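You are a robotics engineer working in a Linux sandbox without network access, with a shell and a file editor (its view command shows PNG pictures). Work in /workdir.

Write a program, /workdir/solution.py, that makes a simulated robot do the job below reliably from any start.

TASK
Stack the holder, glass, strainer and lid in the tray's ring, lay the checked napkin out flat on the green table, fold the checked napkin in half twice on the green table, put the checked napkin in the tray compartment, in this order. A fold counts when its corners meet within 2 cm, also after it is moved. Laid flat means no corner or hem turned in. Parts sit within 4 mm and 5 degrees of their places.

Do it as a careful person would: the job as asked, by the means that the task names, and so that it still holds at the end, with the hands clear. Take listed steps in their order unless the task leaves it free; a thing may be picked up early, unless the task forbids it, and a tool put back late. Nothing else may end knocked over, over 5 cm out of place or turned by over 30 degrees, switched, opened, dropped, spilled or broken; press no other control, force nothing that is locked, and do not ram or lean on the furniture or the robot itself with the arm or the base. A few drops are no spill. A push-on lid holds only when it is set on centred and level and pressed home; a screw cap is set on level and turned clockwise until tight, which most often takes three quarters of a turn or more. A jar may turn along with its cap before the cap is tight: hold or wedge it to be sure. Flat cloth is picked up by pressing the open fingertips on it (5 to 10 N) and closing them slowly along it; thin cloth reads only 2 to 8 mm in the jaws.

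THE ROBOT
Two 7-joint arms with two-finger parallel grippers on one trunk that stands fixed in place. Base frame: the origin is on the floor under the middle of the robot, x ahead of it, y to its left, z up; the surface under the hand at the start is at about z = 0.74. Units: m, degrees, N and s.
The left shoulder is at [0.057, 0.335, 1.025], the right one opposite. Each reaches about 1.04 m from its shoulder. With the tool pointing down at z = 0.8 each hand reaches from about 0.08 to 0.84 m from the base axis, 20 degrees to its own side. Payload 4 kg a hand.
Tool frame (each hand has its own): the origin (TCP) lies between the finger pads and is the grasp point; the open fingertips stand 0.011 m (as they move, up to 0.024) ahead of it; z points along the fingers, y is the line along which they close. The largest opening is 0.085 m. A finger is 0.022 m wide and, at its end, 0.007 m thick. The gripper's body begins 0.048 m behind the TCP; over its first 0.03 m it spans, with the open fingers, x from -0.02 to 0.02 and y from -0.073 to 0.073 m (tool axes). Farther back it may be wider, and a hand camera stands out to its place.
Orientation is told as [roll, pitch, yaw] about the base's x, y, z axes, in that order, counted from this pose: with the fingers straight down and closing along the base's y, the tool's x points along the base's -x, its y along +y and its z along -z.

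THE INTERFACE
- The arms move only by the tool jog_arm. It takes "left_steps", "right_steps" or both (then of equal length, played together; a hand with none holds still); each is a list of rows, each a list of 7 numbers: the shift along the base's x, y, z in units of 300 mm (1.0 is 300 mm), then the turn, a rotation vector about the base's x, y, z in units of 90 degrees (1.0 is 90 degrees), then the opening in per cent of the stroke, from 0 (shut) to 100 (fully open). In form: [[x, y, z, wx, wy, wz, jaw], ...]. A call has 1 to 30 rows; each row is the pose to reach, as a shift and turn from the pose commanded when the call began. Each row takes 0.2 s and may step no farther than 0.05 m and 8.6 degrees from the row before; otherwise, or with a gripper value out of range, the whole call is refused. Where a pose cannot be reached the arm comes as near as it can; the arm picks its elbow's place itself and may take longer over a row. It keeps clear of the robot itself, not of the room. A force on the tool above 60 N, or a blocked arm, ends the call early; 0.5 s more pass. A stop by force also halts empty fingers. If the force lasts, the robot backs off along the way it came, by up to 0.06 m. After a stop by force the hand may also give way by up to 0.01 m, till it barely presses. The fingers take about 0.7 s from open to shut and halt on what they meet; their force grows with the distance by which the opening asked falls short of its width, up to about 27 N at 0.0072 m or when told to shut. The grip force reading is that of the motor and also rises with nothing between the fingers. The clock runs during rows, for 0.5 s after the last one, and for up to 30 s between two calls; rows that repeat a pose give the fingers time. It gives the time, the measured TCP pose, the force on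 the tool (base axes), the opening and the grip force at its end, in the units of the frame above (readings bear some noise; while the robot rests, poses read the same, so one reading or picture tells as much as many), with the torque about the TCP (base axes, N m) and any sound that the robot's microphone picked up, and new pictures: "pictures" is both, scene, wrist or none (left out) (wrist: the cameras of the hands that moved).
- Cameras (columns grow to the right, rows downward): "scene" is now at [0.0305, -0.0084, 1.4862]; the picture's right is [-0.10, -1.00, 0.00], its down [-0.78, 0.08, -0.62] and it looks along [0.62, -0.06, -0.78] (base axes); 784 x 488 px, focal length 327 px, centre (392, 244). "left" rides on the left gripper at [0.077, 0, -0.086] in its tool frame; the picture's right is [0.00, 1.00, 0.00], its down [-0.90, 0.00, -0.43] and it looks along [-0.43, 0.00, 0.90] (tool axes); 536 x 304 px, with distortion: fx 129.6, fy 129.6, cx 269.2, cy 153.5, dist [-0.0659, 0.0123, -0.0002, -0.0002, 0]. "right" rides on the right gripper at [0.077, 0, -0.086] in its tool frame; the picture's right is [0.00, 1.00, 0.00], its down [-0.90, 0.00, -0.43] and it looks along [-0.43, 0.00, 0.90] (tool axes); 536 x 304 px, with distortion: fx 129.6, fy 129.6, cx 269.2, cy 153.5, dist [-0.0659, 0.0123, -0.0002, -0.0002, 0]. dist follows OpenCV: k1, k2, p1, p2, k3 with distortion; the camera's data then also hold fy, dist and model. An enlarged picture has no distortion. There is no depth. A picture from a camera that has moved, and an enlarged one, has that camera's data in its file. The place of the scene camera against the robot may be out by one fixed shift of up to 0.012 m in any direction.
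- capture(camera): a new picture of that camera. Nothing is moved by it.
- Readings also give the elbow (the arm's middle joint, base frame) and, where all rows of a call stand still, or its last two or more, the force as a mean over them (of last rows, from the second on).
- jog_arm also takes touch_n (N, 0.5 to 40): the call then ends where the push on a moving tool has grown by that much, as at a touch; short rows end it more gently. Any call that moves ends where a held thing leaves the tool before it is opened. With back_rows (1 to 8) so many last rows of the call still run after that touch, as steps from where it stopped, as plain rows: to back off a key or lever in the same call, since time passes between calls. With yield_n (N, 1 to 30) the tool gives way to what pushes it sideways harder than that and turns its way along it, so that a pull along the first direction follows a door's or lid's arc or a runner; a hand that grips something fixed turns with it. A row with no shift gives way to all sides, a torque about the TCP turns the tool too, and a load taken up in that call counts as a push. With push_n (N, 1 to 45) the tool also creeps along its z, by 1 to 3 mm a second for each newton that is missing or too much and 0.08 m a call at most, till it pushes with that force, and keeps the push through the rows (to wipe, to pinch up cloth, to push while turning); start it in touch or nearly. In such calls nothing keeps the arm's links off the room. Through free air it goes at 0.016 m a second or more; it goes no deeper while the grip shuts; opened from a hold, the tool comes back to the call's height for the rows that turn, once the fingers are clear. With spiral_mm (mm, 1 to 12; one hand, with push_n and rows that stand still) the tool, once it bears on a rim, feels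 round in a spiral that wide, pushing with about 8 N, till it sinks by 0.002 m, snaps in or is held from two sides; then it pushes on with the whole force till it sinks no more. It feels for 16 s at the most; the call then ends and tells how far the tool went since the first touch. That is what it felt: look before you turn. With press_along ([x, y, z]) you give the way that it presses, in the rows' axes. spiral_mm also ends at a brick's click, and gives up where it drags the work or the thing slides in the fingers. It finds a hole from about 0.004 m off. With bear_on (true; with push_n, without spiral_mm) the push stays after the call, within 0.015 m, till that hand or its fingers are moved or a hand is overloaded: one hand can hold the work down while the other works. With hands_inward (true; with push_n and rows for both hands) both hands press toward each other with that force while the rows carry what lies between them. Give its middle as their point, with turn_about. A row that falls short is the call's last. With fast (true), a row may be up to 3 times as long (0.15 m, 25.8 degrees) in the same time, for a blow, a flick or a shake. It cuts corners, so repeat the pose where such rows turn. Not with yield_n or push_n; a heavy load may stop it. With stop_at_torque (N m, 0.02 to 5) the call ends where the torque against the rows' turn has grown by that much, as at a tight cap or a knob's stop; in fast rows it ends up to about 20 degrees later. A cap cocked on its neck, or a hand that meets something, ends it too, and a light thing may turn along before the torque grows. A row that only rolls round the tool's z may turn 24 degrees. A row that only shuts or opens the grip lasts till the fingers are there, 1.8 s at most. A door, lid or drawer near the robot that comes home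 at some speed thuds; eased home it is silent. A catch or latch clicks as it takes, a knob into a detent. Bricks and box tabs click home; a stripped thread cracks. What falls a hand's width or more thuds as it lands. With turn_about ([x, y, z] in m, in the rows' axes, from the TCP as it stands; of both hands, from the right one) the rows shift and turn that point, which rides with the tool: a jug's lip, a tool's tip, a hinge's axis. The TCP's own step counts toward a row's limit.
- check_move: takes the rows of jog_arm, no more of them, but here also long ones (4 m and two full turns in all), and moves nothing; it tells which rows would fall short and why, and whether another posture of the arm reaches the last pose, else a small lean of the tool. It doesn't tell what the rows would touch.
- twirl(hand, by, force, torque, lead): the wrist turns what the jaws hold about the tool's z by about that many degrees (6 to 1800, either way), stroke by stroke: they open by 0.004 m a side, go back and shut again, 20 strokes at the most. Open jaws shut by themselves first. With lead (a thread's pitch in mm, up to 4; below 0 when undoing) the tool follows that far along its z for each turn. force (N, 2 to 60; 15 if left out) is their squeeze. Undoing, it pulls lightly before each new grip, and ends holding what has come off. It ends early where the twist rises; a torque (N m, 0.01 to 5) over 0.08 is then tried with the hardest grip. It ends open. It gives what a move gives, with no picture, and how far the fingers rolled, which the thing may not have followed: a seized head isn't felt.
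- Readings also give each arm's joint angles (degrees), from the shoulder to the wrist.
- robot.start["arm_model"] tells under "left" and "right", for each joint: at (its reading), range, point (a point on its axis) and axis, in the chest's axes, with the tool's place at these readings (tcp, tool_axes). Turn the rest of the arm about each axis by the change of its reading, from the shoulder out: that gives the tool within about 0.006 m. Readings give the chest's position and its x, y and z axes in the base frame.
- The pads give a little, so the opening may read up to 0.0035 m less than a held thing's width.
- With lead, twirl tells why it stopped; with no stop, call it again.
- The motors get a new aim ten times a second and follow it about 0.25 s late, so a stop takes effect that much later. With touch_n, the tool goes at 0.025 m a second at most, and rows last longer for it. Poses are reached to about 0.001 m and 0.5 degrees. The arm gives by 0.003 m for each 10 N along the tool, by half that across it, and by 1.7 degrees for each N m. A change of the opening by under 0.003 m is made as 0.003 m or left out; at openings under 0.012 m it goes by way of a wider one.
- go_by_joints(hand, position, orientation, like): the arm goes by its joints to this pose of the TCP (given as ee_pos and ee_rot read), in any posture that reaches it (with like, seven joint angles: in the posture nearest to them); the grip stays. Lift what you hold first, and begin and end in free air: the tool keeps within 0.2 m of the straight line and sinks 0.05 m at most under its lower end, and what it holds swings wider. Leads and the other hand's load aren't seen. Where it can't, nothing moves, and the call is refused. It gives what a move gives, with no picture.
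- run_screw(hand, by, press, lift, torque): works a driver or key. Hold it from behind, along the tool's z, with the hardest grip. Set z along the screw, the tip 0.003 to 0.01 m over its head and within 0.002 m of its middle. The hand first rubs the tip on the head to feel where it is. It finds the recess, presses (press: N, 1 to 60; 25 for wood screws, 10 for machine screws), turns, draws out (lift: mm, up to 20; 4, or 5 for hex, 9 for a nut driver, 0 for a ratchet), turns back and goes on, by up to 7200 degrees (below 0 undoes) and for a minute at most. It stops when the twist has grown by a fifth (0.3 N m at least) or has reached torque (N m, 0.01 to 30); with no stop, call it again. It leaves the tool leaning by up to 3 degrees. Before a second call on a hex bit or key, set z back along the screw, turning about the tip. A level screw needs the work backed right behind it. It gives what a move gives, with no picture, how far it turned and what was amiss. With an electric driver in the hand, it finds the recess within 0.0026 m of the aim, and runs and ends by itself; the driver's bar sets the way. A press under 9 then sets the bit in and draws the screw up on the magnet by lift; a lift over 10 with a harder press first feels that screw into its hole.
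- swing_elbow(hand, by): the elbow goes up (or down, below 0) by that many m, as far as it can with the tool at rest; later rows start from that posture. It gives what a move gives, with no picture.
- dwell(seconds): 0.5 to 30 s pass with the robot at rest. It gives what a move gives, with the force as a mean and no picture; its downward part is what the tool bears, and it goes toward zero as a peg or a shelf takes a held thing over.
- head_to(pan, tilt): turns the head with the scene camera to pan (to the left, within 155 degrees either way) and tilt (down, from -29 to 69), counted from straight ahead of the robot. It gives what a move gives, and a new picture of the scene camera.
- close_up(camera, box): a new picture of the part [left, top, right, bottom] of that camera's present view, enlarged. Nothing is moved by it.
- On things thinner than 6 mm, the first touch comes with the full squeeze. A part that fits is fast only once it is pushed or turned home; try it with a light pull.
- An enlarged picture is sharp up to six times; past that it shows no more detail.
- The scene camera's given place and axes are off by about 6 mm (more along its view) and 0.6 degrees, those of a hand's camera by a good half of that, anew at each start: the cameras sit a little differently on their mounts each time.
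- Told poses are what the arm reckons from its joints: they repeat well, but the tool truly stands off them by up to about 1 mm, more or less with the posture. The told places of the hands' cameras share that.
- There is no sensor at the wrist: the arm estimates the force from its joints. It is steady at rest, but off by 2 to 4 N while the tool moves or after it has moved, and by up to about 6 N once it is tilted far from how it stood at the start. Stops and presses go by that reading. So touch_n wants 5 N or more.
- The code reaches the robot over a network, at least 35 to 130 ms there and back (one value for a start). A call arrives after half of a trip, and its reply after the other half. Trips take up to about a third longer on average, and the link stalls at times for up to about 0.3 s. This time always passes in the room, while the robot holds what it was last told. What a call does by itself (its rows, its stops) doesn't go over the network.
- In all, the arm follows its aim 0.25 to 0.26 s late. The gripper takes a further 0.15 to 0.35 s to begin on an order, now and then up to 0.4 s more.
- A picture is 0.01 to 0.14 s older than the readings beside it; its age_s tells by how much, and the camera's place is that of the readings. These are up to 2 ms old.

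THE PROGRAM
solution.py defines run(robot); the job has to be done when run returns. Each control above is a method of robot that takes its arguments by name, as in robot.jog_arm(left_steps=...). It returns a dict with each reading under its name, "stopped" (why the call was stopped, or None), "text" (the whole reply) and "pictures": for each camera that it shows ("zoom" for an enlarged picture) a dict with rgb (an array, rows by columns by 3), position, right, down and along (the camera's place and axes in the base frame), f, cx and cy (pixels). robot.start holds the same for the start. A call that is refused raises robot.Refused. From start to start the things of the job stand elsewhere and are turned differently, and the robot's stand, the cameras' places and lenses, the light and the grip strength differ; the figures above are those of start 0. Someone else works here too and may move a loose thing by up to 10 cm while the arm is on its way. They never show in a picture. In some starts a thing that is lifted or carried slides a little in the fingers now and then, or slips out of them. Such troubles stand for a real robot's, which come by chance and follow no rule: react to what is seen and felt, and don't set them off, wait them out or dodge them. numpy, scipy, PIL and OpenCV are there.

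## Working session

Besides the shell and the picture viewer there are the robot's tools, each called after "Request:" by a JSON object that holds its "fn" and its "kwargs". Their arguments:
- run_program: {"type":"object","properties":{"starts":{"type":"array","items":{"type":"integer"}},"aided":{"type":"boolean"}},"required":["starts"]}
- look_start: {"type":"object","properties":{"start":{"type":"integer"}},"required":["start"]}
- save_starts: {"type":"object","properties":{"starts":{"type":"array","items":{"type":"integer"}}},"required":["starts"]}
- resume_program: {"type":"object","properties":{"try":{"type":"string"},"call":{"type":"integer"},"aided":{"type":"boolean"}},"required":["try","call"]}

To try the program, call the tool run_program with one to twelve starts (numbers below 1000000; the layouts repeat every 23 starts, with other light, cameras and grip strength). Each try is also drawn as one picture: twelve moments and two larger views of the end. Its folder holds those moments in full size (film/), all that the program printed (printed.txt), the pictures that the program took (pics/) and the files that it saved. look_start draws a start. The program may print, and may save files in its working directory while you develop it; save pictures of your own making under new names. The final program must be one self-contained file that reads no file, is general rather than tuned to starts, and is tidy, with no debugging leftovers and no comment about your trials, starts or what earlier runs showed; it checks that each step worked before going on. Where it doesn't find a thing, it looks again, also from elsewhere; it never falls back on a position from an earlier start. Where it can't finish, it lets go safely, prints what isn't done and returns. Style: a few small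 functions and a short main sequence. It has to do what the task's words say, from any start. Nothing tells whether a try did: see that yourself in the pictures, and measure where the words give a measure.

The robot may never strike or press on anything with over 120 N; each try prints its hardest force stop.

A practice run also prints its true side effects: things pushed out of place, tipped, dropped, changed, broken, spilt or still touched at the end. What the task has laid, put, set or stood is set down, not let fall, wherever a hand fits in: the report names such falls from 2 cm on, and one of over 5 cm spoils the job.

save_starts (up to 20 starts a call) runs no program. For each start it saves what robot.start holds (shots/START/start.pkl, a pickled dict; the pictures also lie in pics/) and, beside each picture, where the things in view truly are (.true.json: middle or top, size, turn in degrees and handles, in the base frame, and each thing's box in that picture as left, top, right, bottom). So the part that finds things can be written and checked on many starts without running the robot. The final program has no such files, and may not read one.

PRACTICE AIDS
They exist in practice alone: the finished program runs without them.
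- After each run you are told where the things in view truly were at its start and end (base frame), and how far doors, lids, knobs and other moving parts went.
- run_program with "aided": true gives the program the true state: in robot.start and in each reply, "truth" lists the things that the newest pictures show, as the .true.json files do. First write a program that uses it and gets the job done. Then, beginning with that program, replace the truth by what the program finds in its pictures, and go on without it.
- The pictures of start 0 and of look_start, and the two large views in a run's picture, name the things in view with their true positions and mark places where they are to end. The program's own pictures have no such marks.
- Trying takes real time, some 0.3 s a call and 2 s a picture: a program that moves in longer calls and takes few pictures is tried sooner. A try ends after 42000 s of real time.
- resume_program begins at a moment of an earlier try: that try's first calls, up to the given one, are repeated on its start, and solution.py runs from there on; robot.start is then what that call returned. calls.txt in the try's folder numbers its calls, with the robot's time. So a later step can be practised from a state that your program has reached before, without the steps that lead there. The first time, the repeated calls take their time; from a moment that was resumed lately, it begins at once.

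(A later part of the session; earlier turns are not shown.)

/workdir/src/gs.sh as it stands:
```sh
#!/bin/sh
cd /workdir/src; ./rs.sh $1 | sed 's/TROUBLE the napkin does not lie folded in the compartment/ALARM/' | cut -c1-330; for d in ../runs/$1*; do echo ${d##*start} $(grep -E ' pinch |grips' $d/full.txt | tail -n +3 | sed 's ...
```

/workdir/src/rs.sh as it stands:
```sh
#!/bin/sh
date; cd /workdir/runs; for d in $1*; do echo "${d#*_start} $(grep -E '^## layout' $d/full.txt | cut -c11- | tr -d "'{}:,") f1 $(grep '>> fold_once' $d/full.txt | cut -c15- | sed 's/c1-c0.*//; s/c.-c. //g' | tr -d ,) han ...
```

```bash
cd /workdir/src; ./gs.sh 102 | cut -c1-260; for s in 373 374; do echo == $s; awk '/== fold_once/{f=1} f' ../runs/102_start$s/full.txt | grep -E 'stagger|>> (straight|fold_once)|pinch |sight' | cut -c1-110 | head -34; done
```

```text
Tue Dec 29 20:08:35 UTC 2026
368 0 out 0.005 f1 [0 -5 -1] [3 2 -5]  hang  [3 0 -4] [-1 5 0] [25 4 -3]  fold2 top 15 [1 -5 1] [-5 -3 -4] max 8|final [0 -5 1] [-4 1 1] max 8|
372 4 out 0.007 f1 [-3 -1 -1] [-7 2 -1]  hang  [2 -1 -4] [0 13 -4] [17 1 0]  fold2 top 31 [4 -1 0] [1 7 -1] max 8|final [1 -4 -9] [3 16 15] max 18|
373 5 out 0.005 f1 [4 -7 -1] [2 1 -1]  hang  [2 4 3] [-1 4 0] [23 12 -4]  fold2 top 16 [1 -1 6] [4 8 6] max 9|final [0 -2 4] [5 12 12] max 13|
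374 6 out 0.007 f1 [3 -4 0] [3 2 0]  hang  [1 -11 -1] [-15 6 -8] [32 -8 8]  fold2 top 27 [7 6 3] [1 16 6] max 18|final [4 4 -8] [2 18 0] max 22|
378 10 out 0.005 f1 [-4 -2 -1] [1 1 -5]  hang  [0 0 -6] [2 8 -2] [19 0 -4]  fold2 top 15 [2 -2 2] [-5 -3 -6] max 9|final [1 -2 3] [-4 0 -1] max 8|
379 11 out 0.007 f1 [-5 -3 -1] [3 0 -1]  hang  [1 -8 -4] [-1 2 -3] [8 2 -4]  fold2 top 18 [0 5 6] [-7 5 -1] max 13|final [1 2 5] [-5 8 4] max 13|
384 16 out 0.005 f1 [-1 1 0] [3 1 -1]  hang  [1 1 -3] [1 7 -2] [16 7 -6]  fold2 top 17 [1 3 5] [-3 4 -1] max 8|final [1 1 5] [-3 7 4] max 10|
385 17 out 0.005 f1 [-6 -7 -1] [1 0 -4]  hang  [1 -11 -3] [0 2 -1] [5 1 -6]  fold2 top 16 [0 2 6] [-10 1 -5] max 11|final [0 1 3] [-8 5 2] max 13|
387 19 out 0.007 f1 [-4 -3 -1] [-3 3 -1]  hang  [0 1 -6] [3 11 -4] [10 0 -6]  fold2 top 26 [7 11 3] [-1 8 -4] max 15|final [4 3 -5] [-1 13 1] max 14|
388 20 out 0.005 f1 [1 -8 0] [2 1 -4]  hang  [2 1 -6] [0 6 0] [15 3 -4]  fold2 top 16 [1 0 4] [-4 1 -2] max 7|final [1 0 3] [-4 3 3] max 8|
389 21 out 0.007 f1 [-3 -4 -1] [1 0 -5]  hang  [1 0 -6] [1 6 -1] [22 0 -5]  fold2 top 17 [1 -4 1] [-7 -6 -7] max 11|final [1 -3 0] [-6 -3 -1] max 9|
390 22 out 0.005 f1 [-2 -7 -1] [2 1 -2]  hang  [-1 -5 -5] [2 5 -3] [17 -2 -4]  fold2 top 15 [5 4 6] [-7 -3 -5] max 9|final [2 2 -15] [-6 2 -3] max 18|
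368 True [(23 41.8 6.5) (17 42.1 3.5)] grips [(23 42.3) (17 41.7)]True [(27 41.6 0.1)] 69.2 ! stopped in row 5 (left hand): the held thing left the tool; t
372 True [(32 8.3 8.4) (16 40.2 4.8)] grips [(32 7.9) (16 39.8)]True [(29 36.8 3.7)] 185.7 NEAR stack left 0.016 187.5 NEAR stack left 0.018
373 True [(17 44.8 5.2) (17 45.1 5.8)] True [(2 15.0 6.2) (17 45.0 2.8)] True [(17 45.0 3.7) (17 44.7 2.7)] True [(17 44.4 4.6) (17 45.1 3.9)] True [(17 44.7 7.9) (17 44.5 5.6)] True [(28 12.5 6.9) (17 44.8 5.9)] grips [(28 12.0) (17 44.9)]True [(28 45.0 1.0)]
374 True [(2 31.7 5.5) (17 31.4 -0.5)] True [(2 4.3 5.0) (17 32.0 -2.7)] True [(28 3.4 5.6) (17 32.0 4.2)] False [(0.026 0.1 0.0) (0.0255 0.0 -1.2)] True [(25 5.2 7.9) (11 31.6 8.6)] True [(17 31.8 6.3) (2 31.5 1.3)] grips [(17 31.9) (2 31.9)]True [(2 20.1 -2.
378 True [(32 12.8 7.2) (16 34.9 3.3)] grips [(32 12.5) (16 34.8)]True [(32 25.1 4.0)] 183.4 NEAR stack left 0.028 184.6 NEAR stack left 0.028 185.9 NEAR stack left 0.027
379 True [(45 4.3 4.5) (15 25.3 -1.2)] grips [(39 3.2) (15 25.0)]True [(48 4.5 -0.8)]
384 True [(4 4.8 6.1) (15 24.1 5.4)] grips [(32 4.0) (15 24.6)]True [(32 25.0 0.5)] 176.7 ! left hand out of reach, approached as far as the arm can: ro 177.5 ! left hand out of reach, approached as far as the arm can: ro 177.5 BY JOINTS left
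385 True [(24 43.6 4.3) (16 43.0 4.7)] grips [(24 43.1) (16 42.7)]True [(27 31.4 -1.3)] 187.0 NEAR stack left 0.022 188.5 NEAR stack left 0.024 189.7 NEAR stack left 0.024
387 True [(16 0.0 6.3) (12 42.0 2.8)] True [(24 41.5 6.1) (16 42.0 5.8)] grips [(24 41.9) (16 41.7)]True [(24 41.7 13.5)] 187.1 NEAR stack left 0.028 189.2 NEAR stack left 0.028
388 True [(4 6.7 3.7) (15 29.6 3.3)] grips [(36 6.0) (15 29.6)]True [(29 30.4 -1.6)] 273.5 ! stopped in row 2 (right hand): the held thing left the tool;
389 True [(32 12.0 4.5) (16 28.7 2.9)] grips [(29 11.9) (16 28.8)]True [(29 29.2 4.4)]
390 True [(52 3.1 4.8) (2 23.1 3.1)] grips [(23 23.0) (2 22.9)]True [(32 6.0 9.6)]
== 373
>> fold_once: c3-c0 [4, -7, -1] c2-c1 [2, 1, -1] c1-c0 [320, -13, 0] c2-c0 [322, -12, -1] max 322
242.3 sight -0.19 shift [[2.6, 2.4], [0.6, -0.7]] ends [[0.5409, -0.1739], [0.5349, -0.3362]]
      stagger [-11.2 -12.2]
256.2 pinch True [(0.0017, 44.8, 5.2), (0.0017, 45.1, 5.8)] drift [0.1, 0.4]
294.2 sight -0.19 shift [[3.3, 0.8], [-0.7, 1.6]] ends [[0.5616, -0.1731], [0.5602, -0.3327]]
      stagger [11.7 11.4]
306.0 pinch True [(0.002, 15.0, 6.2), (0.0017, 45.0, 2.8)] drift [0.3, -0.7]
346.2 sight -0.19 shift [[1.3, 2.4], [-0.5, 1.0]] ends [[0.5597, -0.1741], [0.563, -0.3335]]
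      stagger [-13.9 -14.5]
354.8 pinch True [(0.0017, 45.0, 3.7), (0.0017, 44.7, 2.7)] drift [0.5, -0.2]
396.6 sight -0.19 shift [[0.3, 2.6], [-0.7, 1.5]] ends [[0.56, -0.1696], [0.5641, -0.3298]]
      stagger [-12.8 -13.4]
404.9 pinch True [(0.0017, 44.4, 4.6), (0.0017, 45.1, 3.9)] drift [0.1, 1.1]
447.2 sight -0.19 shift [[-0.2, 3.0], [-1.0, 1.7]] ends [[0.5575, -0.1674], [0.5624, -0.3262]]
      stagger [13.6 13.1]
455.5 pinch True [(0.0017, 44.7, 7.9), (0.0017, 44.5, 5.6)] drift [0.5, 1.7]
494.2 sight -0.19 shift [[0.3, 2.3], [-1.1, 1.3]] ends [[0.5589, -0.1662], [0.5629, -0.3256]]
      stagger [13.9 13.9]
506.8 pinch True [(0.0028, 12.5, 6.9), (0.0017, 44.8, 5.9)] drift [0.9, 1.4]
543.9 pinch True [(0.0028, 45.0, 1.0)] drift [14.7]
== 374
>> fold_once: c3-c0 [3, -4, 0] c2-c1 [3, 2, 0] c1-c0 [318, -11, 1] c2-c0 [321, -9, 1] max 321
233.0 sight -0.19 shift [[1.0, 2.1], [-0.9, -0.6]] ends [[0.5927, -0.1726], [0.5885, -0.3349]]
      stagger [-14.5  13.6]
247.3 pinch True [(0.002, 31.7, 5.5), (0.0017, 31.4, -0.5)] drift [0.4, 0.8]
286.7 sight -0.19 shift [[0.2, 3.6], [-2.0, 1.6]] ends [[0.6122, -0.1712], [0.6111, -0.331]]
      stagger [14.4 13.7]
300.1 pinch True [(0.002, 4.3, 5.0), (0.0017, 32.0, -2.7)] drift [-0.0, 1.7]
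339.4 sight -0.19 shift [[-0.3, 3.7], [-2.1, 1.7]] ends [[0.6102, -0.1713], [0.6133, -0.329]]
      stagger [14.5 13.9]
351.5 pinch True [(0.0028, 3.4, 5.6), (0.0017, 32.0, 4.2)] drift [1.1, 1.2]
389.4 sight -0.19 shift [[-0.5, 2.3], [-2.4, 1.6]] ends [[0.6082, -0.1705], [0.6149, -0.3284]]
      stagger [12.1 11.9]
398.7 pinch False [(0.026, 0.1, 0.0), (0.0255, 0.0, -1.2)] drift [0.0, 0.8]
434.2 sight -0.19 shift [[-0.8, 1.8], [-3.1, 2.3]] ends [[0.6063, -0.1692], [0.6141, -0.3288]]
      stagger [12.4 12.2]
446.6 pinch True [(0.0025, 5.2, 7.9), (0.0011, 31.6, 8.6)] drift [1.2, 3.0]
481.2 sight -0.19 shift [[0.0, 2.2], [-1.8, -0.6]] ends [[0.6015, -0.1701], [0.6132, -0.3247]]
      stagger [7.8 7.5]
495.4 pinch True [(0.0017, 31.8, 6.3), (0.002, 31.5, 1.3)] drift [1.6, 1.6]
531.1 pinch True [(0.002, 20.1, -2.5)] drift [12.6]
```

```bash
cd /workdir/src; ls; cat ALL; wc -l core.py see.py parts.py stack.py napkin.py fold.py main.py; cat mk.sh; ls ../runs | tail -20
```

```text
ALL
core.py
dbg.py
dd.py
ev.py
ev2.py
fl.py
fold.py
gs.sh
lay.py
lg.py
main.py
mk.sh
mock.py
n7.py
n8.py
napkin.py
old
parts.py
pp.sh
rg.py
rs.sh
sc.sh
see.py
sheet.py
sq.py
stack.py
t0.py
t1.py
t10.py
t2.py
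t3.py
t4.py
t5.py
t6.py
t7.py
t8.py
t9.py
tb.py
tb1.py
x1.py
x2.py
x3.py
x4.py
x5.py
x6.py
x7.py
x8.py
x9.py
xc.py
xd.py
xe.py
xf.py
xr.py
xs.py
xv.py
core.py see.py parts.py stack.py napkin.py fold.py main.py
  243 core.py
  297 see.py
  244 parts.py
  372 stack.py
  131 napkin.py
  330 fold.py
   36 main.py
 1653 total
#!/bin/sh
cd /workdir/src; cat "$@" > ../solution.py; python3 -c "import ast;ast.parse(open('/workdir/solution.py').read())"
096_start360
096_start361
096_start363
097_start357
098_start357
099_start357
100_start357
101_start357
102_start368
102_start372
102_start373
102_start374
102_start378
102_start379
102_start384
102_start385
102_start387
102_start388
102_start389
102_start390
```

```bash
cd /workdir/src; cat fold.py
```

```text
# ---------------------------------------------------------------- handling the napkin

HOVER = 0.92
NEAR, FAR = (0, 1), (3, 2)
SPLAY = (14, -12)
TRAIL = 0.12
HANG = 0.175
OUT = 0.006
BOTH_LAYERS = 0.00215
# How hanging cloth is laid down: distance still to go, height, and share of the hands' roll.
LANDING = np.array([(0.22, HANG, 0), (0.185, 0.14, 0.3), (0.11, 0.08, 0.75), (0.04, 0.038, 1), (0, 0.025, 1)])
# How fingers shut on a crease: stages of (opening, roll that keeps the outer finger on the table).
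SCOOP = (((42, 6), (42, 6), (42, 6), (34, 7.2), (26, 9)), ((18, 6), (18, 6)), ((10, 0), (10, 0)))


def parked(tray):
    """Where the hands wait, out of the scene camera's way to the right of the tray."""
    return {"left": (np.array([tray[0] - 0.1, max(0.1, tray[1]), 0.96]), tool(-255)),
            "right": (np.array([tray[0] - 0.085, min(-0.45, tray[1] - 0.54), 0.96]), tool(-255))}


def touching(point, axes, jaw, height):
    """The pose that has the fingertips' lowest edge at this height over point."""
    edge = fingertips(jaw / 100 * STROKE) * axes[:, 2] - 0.011 * np.clip(axes[2, 0] / 0.04, -1, 1) * axes[:, 0]
    edge -= 0.007 * np.clip(axes[2, 1] / 0.1, -1, 1) * axes[:, 1]
    return level(point) + UP * height - edge, axes, jaw


def fingertip(axes, jaw, side):
    """From the TCP to the tip of the finger on this side; with no side, to the middle between the tips."""
    width = jaw / 100 * STROKE
    return axes[:, 2] * fingertips(width) + axes[:, 1] * np.sign(axes[:, 1] @ side) * width / 2


def abreast(points, pitches):
    """Holds (point, axes) for two hands that stand side by side and close across the line between them."""
    way = points[1] - points[0]
    return {h: (p, within_reach(h, p + 0.045 * UP, tool(heading(way) - 180, pitch), -leftward(way)))
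            for h, p, pitch in zip(HANDS, points, pitches)}


def towing(start, ahead, end):
    """Points for the fingers, each with a heading, that line a trailing napkin up with end early and draw it there."""
    course, rear = heading(ahead) % 360, level(start) - TRAIL * ahead
    way = [(level(start), course)]
    while (point := rear + TRAIL * towards(course))[1] < end[1]:
        if norm(point - way[-1][0]) > 0.016:
            way.append((point, course))
        course += np.clip(heading([end[0] - rear[0], 0.025]) - course, -3, 3)
        rear = rear + 0.002 * towards(course)
    return way + [(point, course)]


class Folder:
    """Spreads, folds and puts away the napkin with both hands."""

    def __init__(self, arms, eyes, tray):
        self.arms, self.eyes, self.tray = arms, eyes, tray
        self.park = parked(tray)
        self.stand_back()
        self.front = table_front(eyes.look("scene"), tray)
        self.middle = np.array([self.front + 0.21, self.left - 0.21, CLOTH])
        self.napkin = self.marks = self.pitches = None

    @property
    def left(self):
        """The y at which the tray begins."""
        return min(on_tray(self.tray, TRAY_SIZE * [i, j, 0] / 2)[1] for i in (-1, 1) for j in (-1, 1))

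    def tips(self, hand):
        position, axes = self.arms.pose(hand)
        return position + TIP * axes[:, 2]

    def stand_back(self):
        """Takes both hands up and out of the scene camera's way."""
        arms = self.arms
        arms.go({h: [aloft(h, self.tips(h), arms.pose(h)[1], HOVER)] for h in HANDS if self.tips(h)[2] < HOVER - 0.01})
        if not all(arms.arrived(h, *self.park[h]) for h in HANDS):
            arms.travel(self.park)

    def look(self):
        """Finds the napkin; if need be in a wider view, and with the hands farther aside."""
        for aside in (0, 0.14):
            self.park = {h: (p + [0, side * aside, 0], axes) for side, (h, (p, axes)) in zip((1, -1), self.park.items())}
            self.stand_back()
            for half in (0.22, 0.34, 0.5):
                self.napkin = spot_napkin(self.eyes.look("scene", self.middle, half), self.middle[2])
                if self.napkin:
                    return self.napkin
        raise Trouble("the napkin is not to be seen")

    def hover(self, holds, jaw, height):
        """Brings the fingertips to this height over the holds."""
        if max(norm(level(self.tips(h) - point)) for h, (point, _) in holds.items()) > 0.08:
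            self.arms.travel({h: aloft(h, *hold, HOVER) for h, hold in holds.items()}, jaw=jaw)
            self.arms.raise_elbows()
        self.arms.go({h: [touching(*hold, jaw, height)] for h, hold in holds.items()})

    def press_on(self, holds, jaw, force):
        """Sets the fingertips on the cloth; gives the options that keep them pressed there, or None if it was moved."""
        self.hover(holds, jaw, 0.785)
        if not self.napkin.still_in(self.eyes.look("scene", self.napkin.centre, 0.22)):
            return None
        offset = max(0.0, *(self.arms.state[h + "_force"][2] for h in holds))
        self.arms.go({h: [touching(*hold, jaw, TABLE + 0.004)] for h, hold in holds.items()}, step=0.021)
        return dict(push_n=force + offset, press_along=[0, 0, -1])

    def drag(self, pair, depth, goal):
        """Presses shut fingertips on the cloth this deep inside two corners and slides them to goal(corners, k)."""
        for _ in range(3):
            corners = self.look().corners
            starts, ends = [inset(corners, k, depth) for k in pair], [goal(corners, k) for k in pair]
            yaw = np.clip(heading(starts[1] - starts[0]), -115, -65) - 180
            close = min(norm(starts[1] - starts[0]), norm(ends[1] - ends[0])) < 0.22
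            holds = {}
            for h, a, b, pitch in zip(HANDS, starts, ends, (18, -12) if close else (6, -6)):
                farthest = max(a, b, key=lambda p: norm(p - SHOULDER[h]))
                holds[h] = a, within_reach(h, farthest + 0.04 * UP, tool(yaw, pitch))
            pressing = self.press_on(holds, 0, 6)
            if pressing:
                self.arms.go({h: [()] * 3 for h in HANDS}, **pressing)
                self.arms.go({h: [(self.arms.pose(h)[0] + level(b - a),)] for h, a, b in zip(HANDS, starts, ends)},
                             step=0.015, **pressing)
                return

    def lay_flat(self):
        """Pulls the corners out into a square beside the tray. A push inward first rolls out what is tucked under."""
        deep, wide = SIDE + 0.015, SIDE + 0.004
        square = np.array([[0, 0, 0], [0, -wide, 0], [deep, -wide, 0], [deep, 0, 0]]) + [self.front + 0.025, self.left - 0.038, CLOTH]
        self.drag(NEAR, 0.02, lambda corners, k: inset(square, k, 0.02))
        for pair in (FAR, NEAR, FAR, NEAR, FAR):
            self.drag(pair, 0.045, lambda corners, k: inset(corners, k, 0.07))
            self.drag(pair, 0.02, lambda corners, k: inset(square, k, 0.02))
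            if self.look().flat():
                self.marks = self.napkin.middle_mark(1), self.napkin.middle_mark(0)
                return
        raise Trouble("the napkin does not lie flat")

    def gather(self, holds, pressing, stages, firm=(), still=np.zeros(3)):
        """Shuts the pressing fingers in stages; tells whether all hold some cloth.

        The firm hands shut anew if they have halted on loose cloth. The finger on one side can stay still.
        """
        arms = self.arms
        for stage in stages:
            paths = {h: [] for h in holds}
            for h, (_, axes) in holds.items():
                tip = arms.pose(h)[0] + fingertip(arms.pose(h)[1], arms.jaw[h], still)
                for k, (jaw, roll) in enumerate(stage):
                    rolled = turn(-leftward(still), roll) @ axes
                    # A row without a shift would wait for the fingers.
                    nudge = 0.001 * level(axes[:, 0]) * (k % 2 == 0)
                    paths[h].append((tip + nudge - fingertip(rolled, jaw, still), rolled, jaw))
            with suppress(Slipped):
                arms.go(paths, **pressing)
        with suppress(Slipped):
            arms.go({h: [(arms.pose(h)[0] + 0.003 * UP,), (None, None, 0)] for h in holds})
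        for _ in range(3):
            with suppress(Slipped):
                arms.go({h: [(None, None, 4), (None, None, 0)] for h in firm if arms.state[h + "_gripper_force"] < 15})
        if min(arms.width(h) for h in holds) > EMPTY:
            return True
        self.let_go(np.zeros(3), holds)
        return False

    def pinch(self, holds, jaw, firm):
        """Gathers a ridge of cloth in each hand; tells whether that worked."""
        pressing = self.press_on(holds, jaw, 8)
        stages = [[(narrower, 0) for narrower in stage] for stage in ((jaw, *range(jaw, 25, -8), 26), (18, 18))]
        return bool(pressing) and self.gather(holds, pressing, stages, firm)

    def swing(self, stations, pull=0.0):
        """Carries the held edge through stations of (middle, height, heading, left roll, right roll)."""
        half = (norm(level(self.tips("right") - self.tips("left"))) + pull) / 2
        paths = {h: [] for h in HANDS}
        for middle, height, way, *rolls in stations:
            for h, side, pitch, roll in zip(HANDS, (-1, 1), self.pitches, rolls):
                axes = turn(towards(way), roll) @ tool(way - 180, pitch)
                paths[h].append(aloft(h, middle + side * half * towards(way), axes, TABLE + height))
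        if not self.arms.carry(paths, 0.035):
            raise Trouble("the hands cannot carry the napkin all the way")

    def held_edge(self):
        left, right = self.tips("left"), self.tips("right")
        return (left + right) / 2, heading(right - left)

    def let_go(self, ahead, hands=HANDS):
        """Opens the fingers, keeping the one over the cloth where it is, and draws them off."""
        paths = {}
        for hand in hands:
            position, axes = self.arms.pose(hand)
            paths[hand] = [(position + ahead * jaw / 200 * STROKE + 0.001 * k * UP, None, jaw) for k, jaw in enumerate((15, 30, 30, 30), 1)]
            upright = turn(leftward(ahead), -0.3 * np.degrees(np.arcsin(-axes[:, 2] @ ahead))) @ axes
            paths[hand].append(aloft(hand, self.tips(hand) + 0.04 * ahead, upright, self.tips(hand)[2] + 0.035))
        self.arms.go(paths)

    def sight(self, ends, mark, jaw):
        """Measures both ends of a fold line with the hands' cameras; None if the cloth does not end there."""
        way = unit(ends[1] - ends[0])
        self.hover(abreast([end - 0.035 * way for end in ends], SPLAY), jaw, 0.81)
        found = []
        for hand, end, inward in zip(HANDS, ends, (way, -way)):
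            view = self.eyes.look(hand, end + 0.015 * inward, 0.05)
            found.append(cloth_edge(view, end + leftward(way) * way_to_mark(view, end, leftward(way), inward, mark), inward))
        return None if any(end is None for end in found) else found

    def take_across(self, ends, mark, insets, pitches, jaw, firm, pull, thickness=EMPTY):
        """Pinches both ends of a fold line and lifts them until the two halves hang; tells whether that worked.

        The left hand has to hold more than this thickness of cloth.
        """
        ends = self.sight(ends, mark, jaw)
        if ends is None:
            return False
        way = unit(ends[1] - ends[0])
        if not self.pinch(abreast((ends[0] + insets[0] * way, ends[1] - insets[1] * way), pitches), jaw, firm):
            return False
        self.pitches = pitches
        middle, way = self.held_edge()
        with suppress(Slipped):
            self.swing([(middle, 0.035, way, 0, 0)], pull)
            if self.arms.width("left") > thickness:
                self.swing([(middle, HANG, way, 0, 0)])
                return True
        with suppress(Slipped):
            self.swing([(middle, 0.008, way, 0, 0)])
        self.let_go(np.zeros(3))
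        return False

    def lay_down(self, end, way, ahead, first, last, further=0.0):
        """Trails the hanging cloth onto the table while the hands roll over, so that it leaves the fingers nearly straight.

        Drawing it further along the table rolls out a hem that has landed tucked under.
        """
        self.swing([(end - (back + further) * ahead, height, way, *np.add(first, share * np.subtract(last, first)))
                    for back, height, share in LANDING] + [(end, LANDING[-1, 1], way, *last)])
        self.let_go(ahead)

    def check_size(self, share, what):
        if abs(self.look().share / share - 1) > 0.12:
            raise Trouble(f"{what} has not come out even")

    def fold_once(self):
        """Lifts the middle line and lays the hanging halves down with the crease towards the tray.

        The half that comes to lie below is left a little longer, so that the next pinch takes both layers.
        """
        for _ in range(3):
            mark = self.marks[0] - 0.0005 / CHECK
            left, right = self.napkin.halfway(3, -mark), self.napkin.halfway(1, mark)
            if self.take_across(self.napkin.span(left, unit(right - left)), mark, (0.006, 0.022), (14, 14), 42, HANDS, 0.003):
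                break
            self.lay_flat()
        else:
            raise Trouble("the fingers do not get hold of the napkin")
        middle, way = self.held_edge()
        end = np.array([self.front + 0.02 + SIDE / 2, min(self.left - 0.13, -0.19), TABLE])
        self.swing([((middle + end - LANDING[0, 0] * towards(90)) / 2, HANG, way / 2, -25, -5)])
        self.lay_down(end, 0, towards(90), (-45, -10), (-52, -43))
        self.check_size(1 / 2, "the first fold")

    def straighten(self):
        """Pulls both ends of the folded strip, which draws out a ridge across it."""
        for pair, x in ((NEAR, self.front + 0.04), (FAR, self.front + SIDE + 0.01)):
            self.drag(pair, 0.025, lambda corners, k: np.array([x, *inset(corners, k, 0.025)[1:]]))
        self.look()

    def fold_again(self):
        """Lifts the middle of the folded strip and lays its halves down with the crease towards the robot."""
        for tries, insets in enumerate([(-1, 8), (-2, 9), (0, 10), (-3, 10), (1, 11), (-1, 8), (2, 12)]):
            napkin, mark = self.napkin, self.marks[1]
            ends = napkin.span(napkin.halfway(1, mark), -leftward(unit(napkin.corners[3] - napkin.corners[0])))
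            if self.take_across(ends, mark, np.divide(insets, 1000), (14, 4), 50, ["right"], 0.001, BOTH_LAYERS if tries < 5 else EMPTY):
                break
            self.straighten()
        else:
            raise Trouble("the fingers do not get hold of the napkin")
        self.lay_down(np.array([0.6, self.held_edge()[0][1], TABLE]), -90, towards(180), (60, 60), (60, 60), 0.05)
        self.check_size(1 / 4, "the second fold")

    def scoop(self, ahead):
        """Takes the middle of the crease that faces about this way with the right hand; gives the way it truly faces.

        One finger presses behind the crease, which raises it; the other one slides along the table and under it.
        """
        for _ in range(3):
            corners = self.napkin.corners
            ahead = max(-leftward(unit(np.roll(corners, -1, 0) - corners)), key=lambda outward: outward @ ahead)
            edge, axes = self.napkin.span(self.napkin.centre, ahead)[1], tool(heading(ahead) + 90)
            axes = within_reach("right", edge + 0.04 * UP, axes, ahead)
            self.hover({"right": (edge, axes)}, 50, 0.81)
            edge = cloth_edge(self.eyes.look("right", edge, 0.05), edge, -ahead)
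            jaw, roll = SCOOP[0][0]
            pressing = edge is not None and self.press_on({"right": (edge + OUT * ahead, turn(leftward(ahead), roll) @ axes)}, jaw, 8)
            if pressing and self.gather({"right": (edge, axes)}, pressing, SCOOP, still=-ahead):
                return ahead
            self.look()
        raise Trouble("the fingers do not get hold of the folded napkin")

    def tow(self, ahead):
        """Draws the napkin over the table and the tray's rim. It stays low, as its halves would shift if it hung."""
        end = on_tray(self.tray, COMPARTMENT + [-0.006, 0.07, 0])
        places = [self.left - 0.12, self.left - 0.07, self.left - 0.03, self.left + 0.05, end[1] - 0.04, end[1]]
        path = []
        for k, (point, way) in enumerate(towing(self.tips("right"), ahead, end)):
            axes = turn(towards(way + 90), np.interp(k, [0, 2, 9], [0, 10, 20])) @ tool(way + 90)
            path.append(aloft("right", point, axes, TABLE + np.interp(point[1], places, [0.012, 0.04, 0.06, 0.06, 0.035, 0.018])))
        if not self.arms.carry({"right": path}, 0.03):
            raise Trouble("the hand cannot draw the napkin all the way")
        self.let_go(towards(90), ["right"])

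    def put_away(self):
        self.park["left"] = np.array([0.45, self.tray[1] + 0.38, 1.0]), tool(-255)
        self.stand_back()
        self.arms.raise_elbows()
        ahead, self.tray = towards(180), tray_now(self.eyes, self.tray)
        for _ in range(3):
            try:
                self.tow(self.scoop(ahead))
                break
            except Slipped:
                ahead = towards(yaw_of(self.arms.pose("right")[1]) - 90)
                self.let_go(ahead, ["right"])
                self.look()
        self.middle = on_tray(self.tray, COMPARTMENT + 0.012 * UP)
        corners = (self.look().corners - self.middle) @ turn(UP, self.tray[2])
        if (np.abs(corners) > COMPARTMENT_SIZE / 2 + 0.008).any() or abs(4 * self.napkin.share - 1) > 0.2:
            raise Trouble("the napkin does not lie folded in the compartment")
```

```bash
cd /workdir/src; cat core.py main.py napkin.py
```

```text
from collections import namedtuple
from contextlib import suppress
from itertools import cycle, product

import cv2
import numpy as np
from scipy.ndimage import gaussian_filter1d
from scipy.optimize import least_squares
from scipy.spatial.transform import Rotation

HANDS = ("left", "right")
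UP = np.array([0.0, 0.0, 1.0])
TABLE = 0.74
STROKE = 0.085
EMPTY = 0.0008
WRIST = 0.3095
SHOULDER = {"left": np.array([0.057, 0.335, 1.025]), "right": np.array([0.057, -0.335, 1.025])}
FINGERS_DOWN = np.diag([-1.0, 1.0, -1.0])


class Trouble(Exception):
    """A step did not work out."""


class Slipped(Trouble):
    """What a hand held has left it."""


# ---------------------------------------------------------------- geometry

def norm(v):
    return np.linalg.norm(v, axis=-1)


def unit(v):
    v = np.asarray(v, float)
    return v / (norm(v)[..., None] + 1e-12)


def level(v):
    return np.asarray(v, float) * [1, 1, 0]


def heading(v):
    return np.degrees(np.arctan2(v[1], v[0]))


def towards(degrees):
    return np.array([np.cos(np.radians(degrees)), np.sin(np.radians(degrees)), 0.0])


def leftward(way):
    return np.cross(UP, way)


def turn(axis, degrees):
    return Rotation.from_rotvec(unit(axis) * np.radians(degrees)).as_matrix()


def angle(a, b):
    return np.degrees(np.arccos(np.clip(unit(a) @ unit(b), -1, 1)))


def tool(yaw, pitch=0.0):
    """Tool axes: fingers down, turned by yaw, leaning to the camera's side by pitch."""
    return turn(UP, yaw) @ FINGERS_DOWN @ turn([0, 1, 0], pitch)


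def bearing(hand, point):
    return heading(point - SHOULDER[hand])


def wrap(degrees):
    return (degrees + 180) % 360 - 180


def align(a, b):
    """The smallest turn that takes direction a to direction b."""
    return turn(np.cross(a, b), angle(a, b))


def yaw_of(axes):
    return heading(-(align(axes[:, 2], -UP) @ axes)[:, 0])


def twist(hand, position, axes):
    """About how far the last joint stands from the middle of its range."""
    return wrap(bearing(hand, position) - 180 - yaw_of(axes))


def stretch(hand, position, axes):
    """Distance from shoulder to wrist."""
    return norm(position - WRIST * axes[:, 2] - SHOULDER[hand])


def reachable(hand, position, axes):
    return 0.255 < stretch(hand, position, axes) < 0.712 and abs(twist(hand, position, axes)) < 150


def fingertips(width):
    """How far the fingertips stand ahead of the TCP at this opening."""
    return 0.0245 - 0.0135 * (width / STROKE) ** 2.2


TIP = fingertips(0)


def within_reach(hand, tip, axes, hinge=None):
    """These axes, leaning from or to the shoulder as far as it takes to get the shut fingertips to tip."""
    hinge = -leftward(level(tip - SHOULDER[hand])) if hinge is None else hinge
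    for lean in sorted(range(-20, 56), key=abs):
        leaning = turn(hinge, lean) @ axes
        if 0.275 < stretch(hand, tip - TIP * leaning[:, 2], leaning) < 0.703:
            return leaning
    return axes


def aloft(hand, point, axes, height):
    """The pose that has the fingertips at this height over point."""
    tip = level(point) + UP * height
    axes = within_reach(hand, tip, axes)
    return tip - TIP * axes[:, 2], axes


# ---------------------------------------------------------------- arms

class Arms:
    """Moves the hands along straight lines and keeps the newest readings."""

    def __init__(self, robot):
        self.robot = robot
        self.state = robot.start
        self.jaw = {h: min(100.0, 100 * self.width(h) / STROKE) for h in HANDS}

    def pose(self, hand):
        axes = Rotation.from_euler("xyz", self.state[hand + "_ee_rot"], degrees=True).as_matrix()
        return np.array(self.state[hand + "_ee_pos"], float), axes @ FINGERS_DOWN

    def width(self, hand):
        return self.state[hand + "_gripper_width"]

    def wait(self, seconds):
        self.state = self.robot.dwell(seconds=seconds)

    def rows(self, paths, step, swing):
        """Cuts paths of (position, axes, jaw) into rows; None keeps a value."""
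        now = {h: (*self.pose(h), self.jaw[h]) for h in paths}
        rows = {h: [] for h in paths}
        for points in zip(*paths.values()):
            goal = {h: [old if new is None else new for old, new in zip(now[h], (*p, None, None, None))]
                    for h, p in zip(paths, points)}
            spin = {h: Rotation.from_matrix(goal[h][1] @ now[h][1].T).as_rotvec() for h in paths}
            need = max(max(norm(goal[h][0] - now[h][0]) / step, np.degrees(norm(spin[h])) / swing) for h in paths)
            count = max(1, int(np.ceil(need - 1e-6)))
            for h in paths:
                (p, axes, jaw), (p1, _, jaw1) = now[h], goal[h]
                rows[h] += [(p + t * (p1 - p), Rotation.from_rotvec(t * spin[h]).as_matrix() @ axes, jaw + t * (jaw1 - jaw))
                            for t in np.arange(1, count + 1) / count]
            now = goal
        return rows

    def go(self, paths, step=0.045, swing=8.0, **options):
        """Plays the paths of one or both hands together; tells why it stopped early, if it did."""
        rows = self.rows(paths, step, swing)
        while any(rows.values()):
            steps = {}
            for h in rows:
                p0, axes0 = self.pose(h)
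                steps[h] = np.array([[*(p - p0) / 0.3, *Rotation.from_matrix(axes @ axes0.T).as_rotvec() / (np.pi / 2),
                                      np.clip(jaw, 0, 100)] for p, axes, jaw in rows[h][:30]])
            count = min(int(np.cumprod(norm(s[:, 3:6]) < 1.75).sum()) for s in steps.values())
            self.state = self.robot.jog_arm(**{h + "_steps": s[:count].tolist() for h, s in steps.items()}, **options)
            for h in rows:
                self.jaw[h] = rows[h][count - 1][2]
                rows[h] = rows[h][count:]
            if "left the tool" in (self.state["stopped"] or ""):
                raise Slipped("what the hand held has slipped out")
            if self.state["stopped"] or "out of reach" in self.state["text"]:
                return self.state["stopped"] or "out of reach"
        return None

    def carry(self, paths, step):
        """Takes cloth along paths, passing over rows that fall short; tells whether the hands got to their ends."""
        rows = self.rows(paths, step, 8.0)
        while any(rows.values()):
            # Fingers that settle on bunched cloth are reported like a slip.
            with suppress(Slipped):
                rows = rows if self.go(rows) else {}
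            if min(self.width(h) for h in paths) < EMPTY:
                raise Slipped("the napkin has slipped out")
            if rows:
                nearest = sum(norm([row[0] for row in rows[h]] - self.pose(h)[0]) for h in rows).argmin()
                rows = {h: rows[h][nearest + 1:] for h in rows}
        return all(norm(self.pose(h)[0] - paths[h][-1][0]) < 0.02 for h in paths)

    def raise_elbows(self):
        """Sets elbows upright that have sunk towards the other arm."""
        for hand, side in zip(HANDS, (1, -1)):
            position, axes = self.pose(hand)
            outward = side * leftward(unit(level(position - WRIST * axes[:, 2] - SHOULDER[hand])))
            if (self.state[hand + "_elbow"] - SHOULDER[hand]) @ outward < -0.05:
                with suppress(self.robot.Refused):
                    self.state = self.robot.swing_elbow(hand=hand, by=0.3)

    def move(self, hand, position=None, axes=None, jaw=None, **options):
        return self.go({hand: [(position, axes, jaw)]}, **options)

    def arrived(self, hand, position, axes):
        p, now = self.pose(hand)
        return norm(p - position) < 0.005 and Rotation.from_matrix(axes @ now.T).magnitude() < 0.05

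    def route(self, hand, position, axes, jaw):
        """A straight path that turns the hand the way round that its last joint allows."""
        p0, axes0 = self.pose(hand)
        joint = self.state[hand + "_joint angles"][6] * (1 if hand == "left" else -1)
        twist0 = joint + wrap(twist(hand, p0, axes0) - joint)
        spin = wrap(bearing(hand, position) - bearing(hand, p0)) - twist(hand, position, axes) + twist0
        lean0, lean1 = (Rotation.from_matrix(align(-UP, a[:, 2])).as_rotvec() for a in (axes0, axes))
        count = int(max(norm(position - p0) / 0.044, (abs(spin) + np.degrees(norm(lean1 - lean0))) / 7.9)) + 1
        return [(p0 + t * (position - p0),
                 Rotation.from_rotvec(lean0 + t * (lean1 - lean0)).as_matrix() @ tool(yaw_of(axes0) + t * spin), jaw)
                for t in np.arange(1, count + 1) / count]

    def travel(self, goals, jaw=None):
        """Takes hands through free air to their (position, axes)."""
        paths = {h: self.route(h, *goal, jaw) for h, goal in goals.items()}
        count = max(map(len, paths.values()))
        self.go({h: path + path[-1:] * (count - len(path)) for h, path in paths.items()})
        for hand, (position, axes) in goals.items():
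            if not self.arrived(hand, position, axes):
                self.go({hand: self.route(hand, position, axes, jaw)})
            if not self.arrived(hand, position, axes):
                self.change_posture(hand, position, axes)

    def change_posture(self, hand, position, axes):
        side = 1 if hand == "left" else -1
        like = [-side * bearing(hand, position), 35, 0, 80, 0, 65, side * twist(hand, position, axes)]
        orientation = Rotation.from_matrix(axes @ FINGERS_DOWN).as_euler("xyz", degrees=True)
        try:
            self.state = self.robot.go_by_joints(hand=hand, position=position.tolist(),
                                                 orientation=orientation.tolist(), like=[float(q) for q in like])
        except self.robot.Refused:
            raise Trouble(f"the {hand} hand cannot get where it is needed") from None


# ---------------------------------------------------------------- the job

def let_go_safely(arms):
    """Sets down whatever the hands hold and lifts them clear."""
    holding = [h for h in HANDS if arms.jaw[h] < 1 and arms.width(h) > EMPTY]
    with suppress(Slipped):
        arms.go({h: [(level(arms.pose(h)[0]) + UP * (TABLE + 0.03),)] for h in holding}, step=0.005, touch_n=6)
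    arms.go({h: [(None, None, min(100, 100 * (arms.width(h) + 0.02) / STROKE))] for h in holding})
    arms.go({h: [(arms.pose(h)[0] + UP * max(0, 0.96 - arms.pose(h)[0][2]),)] for h in HANDS})


def steps(arms, eyes):
    """Does the job, pausing after each of its steps."""
    stacker = Stacker(arms, eyes, survey(arms, eyes))
    yield stacker.build()
    folder = Folder(arms, eyes, stacker.tray)
    yield folder.lay_flat()
    yield folder.fold_once()
    yield folder.fold_again()
    yield folder.put_away()
    yield stacker.check()


def run(robot):
    arms = Arms(robot)
    left_to_do = ["the stack", "laying the napkin flat", "the first fold", "the second fold", "putting the napkin away",
                  "the last check of the stack"]
    try:
        for _ in steps(arms, Eyes(robot, arms)):
            left_to_do.pop(0)
        print("The job is done.")
    except (Trouble, robot.Refused) as trouble:
        print(f"Stopped: {trouble}. Not done: {', '.join(left_to_do)}.")
        let_go_safely(arms)


# ---------------------------------------------------------------- seeing the napkin

SIDE = 0.314
CHECK = 0.0291
OFF_MIDDLE = 0.19
CLOTH = TABLE + 0.001


class Napkin:
    """The napkin's outline, with its corners in the order near left, near right, far right, far left.

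    Places on the cloth are counted in checks, with whole numbers on the red stripes.
    """

    def __init__(self, view, outline):
        self.view, self.outline = view, outline
        self.share = cv2.contourArea(np.float32(outline[:, :2])) / SIDE ** 2
        hull = outline[cv2.convexHull(np.float32(outline[:, :2]), returnPoints=False)[:, 0]]
        quads = [widest_quad(hull, start) for start in range(0, 90, 15)]
        corners = max(quads, key=lambda quad: cv2.contourArea(np.float32(quad[:, :2])))
        self.centre = corners.mean(0)
        diagonals = np.array([towards(135 + 90 * k) for k in range(4)])
        self.corners = max((np.roll(corners, k, 0) for k in range(4)),
                           key=lambda c: (unit(c - self.centre) * diagonals).sum() - 8 * max(0, 0.24 - norm(c[1] - c[2])))

    def span(self, point, way):
        """Where the line through point along way enters and leaves the cloth."""
        near = self.outline[np.abs((self.outline - point) @ leftward(way)) < 0.012]
        along = (near - point) @ way
        middle = (along.min() + along.max()) / 2
        return point + way * np.median(along[along < middle]), point + way * np.median(along[along >= middle])

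    def ruler(self, k):
        """Points along the side from corner k, and the count of checks at each."""
        a, b = self.corners[k], self.corners[(k + 1) % 4]
        way, t = unit(b - a), np.arange(0, norm(b - a), 0.001)
        points = a + t[:, None] * way
        red = stripes(self.view, points, leftward(way))
        wave = (red - red.mean()) * np.exp(-2j * np.pi * t / CHECK) * np.clip(np.minimum(t, t[-1] - t) / 0.008, 0, 1)
        return points, t / CHECK + np.unwrap(np.angle(gaussian_filter1d(wave, 20, mode="constant"))) / (2 * np.pi)

    def middle_mark(self, k):
        """Where the middle of this side and of the opposite one falls: a little before or behind a stripe."""
        marks = [sign * self.ruler(side)[1][[0, -1]].mean() for sign, side in ((1, k), (-1, (k + 2) % 4))]
        return np.copysign(OFF_MIDDLE, np.sin(2 * np.pi * np.array(marks)).sum())

    def halfway(self, k, mark):
        """The point near the middle of the side from corner k where the checks show this mark."""
        points, checks = self.ruler(k)
        return points[np.abs(checks - mark - np.round(checks[[0, -1]].mean() - mark)).argmin()]

    def sharpness(self, k):
        """How far corner k stands out from the hems beside it; a corner that is turned in is blunt."""
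        near = self.outline[np.abs(norm(self.outline - self.corners[k]) - 0.014) < 0.002] - self.corners[k]
        inward = unit(inset(self.corners, k, 1) - self.corners[k])
        sides = [near[near @ leftward(inward) * sign > 0] @ inward for sign in (1, -1)]
        return np.mean([side.mean() if len(side) else 0 for side in sides])

    def flat(self):
        """Whether the whole area, all the checks along each hem and four sharp corners show."""
        return self.share > 0.955 and all(np.ptp(self.ruler(k)[1]) > 10.4 and self.sharpness(k) > 0.0072 for k in range(4))

    def still_in(self, view):
        """Whether a newer view shows no table where the cloth was."""
        inside = self.outline + 0.007 * unit(self.centre - self.outline)
        return np.mean(redness(view.sample(view.project(inside))) < 0.1) < 0.07


def inset(corners, k, depth):
    return corners[k] + depth * (unit(corners[(k + 1) % 4] - corners[k]) + unit(corners[k - 1] - corners[k]))


def widest_quad(hull, start):
    """Four points of the hull, anticlockwise, that enclose as much as any near them."""
    quad = np.array([hull[(hull @ towards(start + 90 * k)).argmax()] for k in range(4)])
    for k in list(range(4)) * 3:
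        quad[k] = hull[(hull @ leftward(quad[k - 1] - quad[(k + 1) % 4])).argmax()]
    return quad


def spot_napkin(view, z=CLOTH):
    """The patch of red checks, if all of it is in view."""
    red = redness(view.image)
    cloth = cv2.morphologyEx(np.uint8((red > 0.17) & (blueness(view.image) > -0.14)), cv2.MORPH_OPEN, np.ones((5, 5)))
    checks = np.uint8((red > 0.62) & (cloth > 0))
    count, labels = cv2.connectedComponents(cloth)
    votes = np.bincount(labels[checks > 0], minlength=count)
    if votes.max() < 150:
        return None
    patch = np.uint8(labels == votes.argmax())
    pixels = max(cv2.findContours(patch, cv2.RETR_EXTERNAL, cv2.CHAIN_APPROX_NONE)[0], key=len)[:, 0]
    outline = view.onto(pixels, z)
    unchecked = cv2.distanceTransform(1 - checks, cv2.DIST_L2, 3)[patch > 0].max() / view.scale(outline[0])
    if pixels.min() < 2 or (pixels.max(0) > np.array(patch.shape[::-1]) - 3).any() or unchecked > 0.05:
        return None
    return Napkin(view, outline)


def stripes(view, points, aside):
    """How red the cloth is beside each point, over the width of one check."""
    band = points[:, None] + np.arange(0.01, 0.01 + CHECK, 0.002)[:, None] * aside
    return np.nan_to_num(redness(view.sample(view.project(band)))).mean(1)


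def way_to_mark(view, point, way, aside, mark):
    """How far it is along way from point to the nearest place where the checks show this mark."""
    t = np.arange(-1, 1, 0.02)
    wave = stripes(view, point + CHECK * t[:, None] * way, aside) * (1 + np.cos(np.pi * t))
    return CHECK * np.angle((wave * np.exp(2j * np.pi * (t + mark))).sum()) / (2 * np.pi)


def cloth_edge(view, point, inward):
    """Where the cloth begins on the line through point; None if that is not near."""
    t = np.arange(-0.016, 0.0161, 0.0005)
    band = point + t[:, None, None] * inward + np.linspace(-0.018, 0.018, 13)[:, None] * leftward(inward)
    red = redness(view.sample(view.project(band)))
    table = np.median(red[:4])
    covered = (red > table + 0.13).mean(1)
    if not abs(table) < 0.12 or covered[:4].mean() > 0.2 or covered[-4:].mean() < 0.8:
        return None
    return point + inward * (t[-1] - 0.0005 * covered.sum())


def table_front(view, tray):
    """The x of the table's near edge to the right of the tray."""
    grid = plan_grid(0.002, TABLE, (0.15, tray[1] - 0.5), (tray[0], tray[1] - 0.15))
    green = np.abs(redness(view.sample(view.project(grid)))) < 0.12
    solid = cv2.erode(np.uint8(green), np.ones((9, 1)), anchor=(0, 0)).mean(1) > 0.3
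    return grid[solid.argmax(), 0, 0]
```

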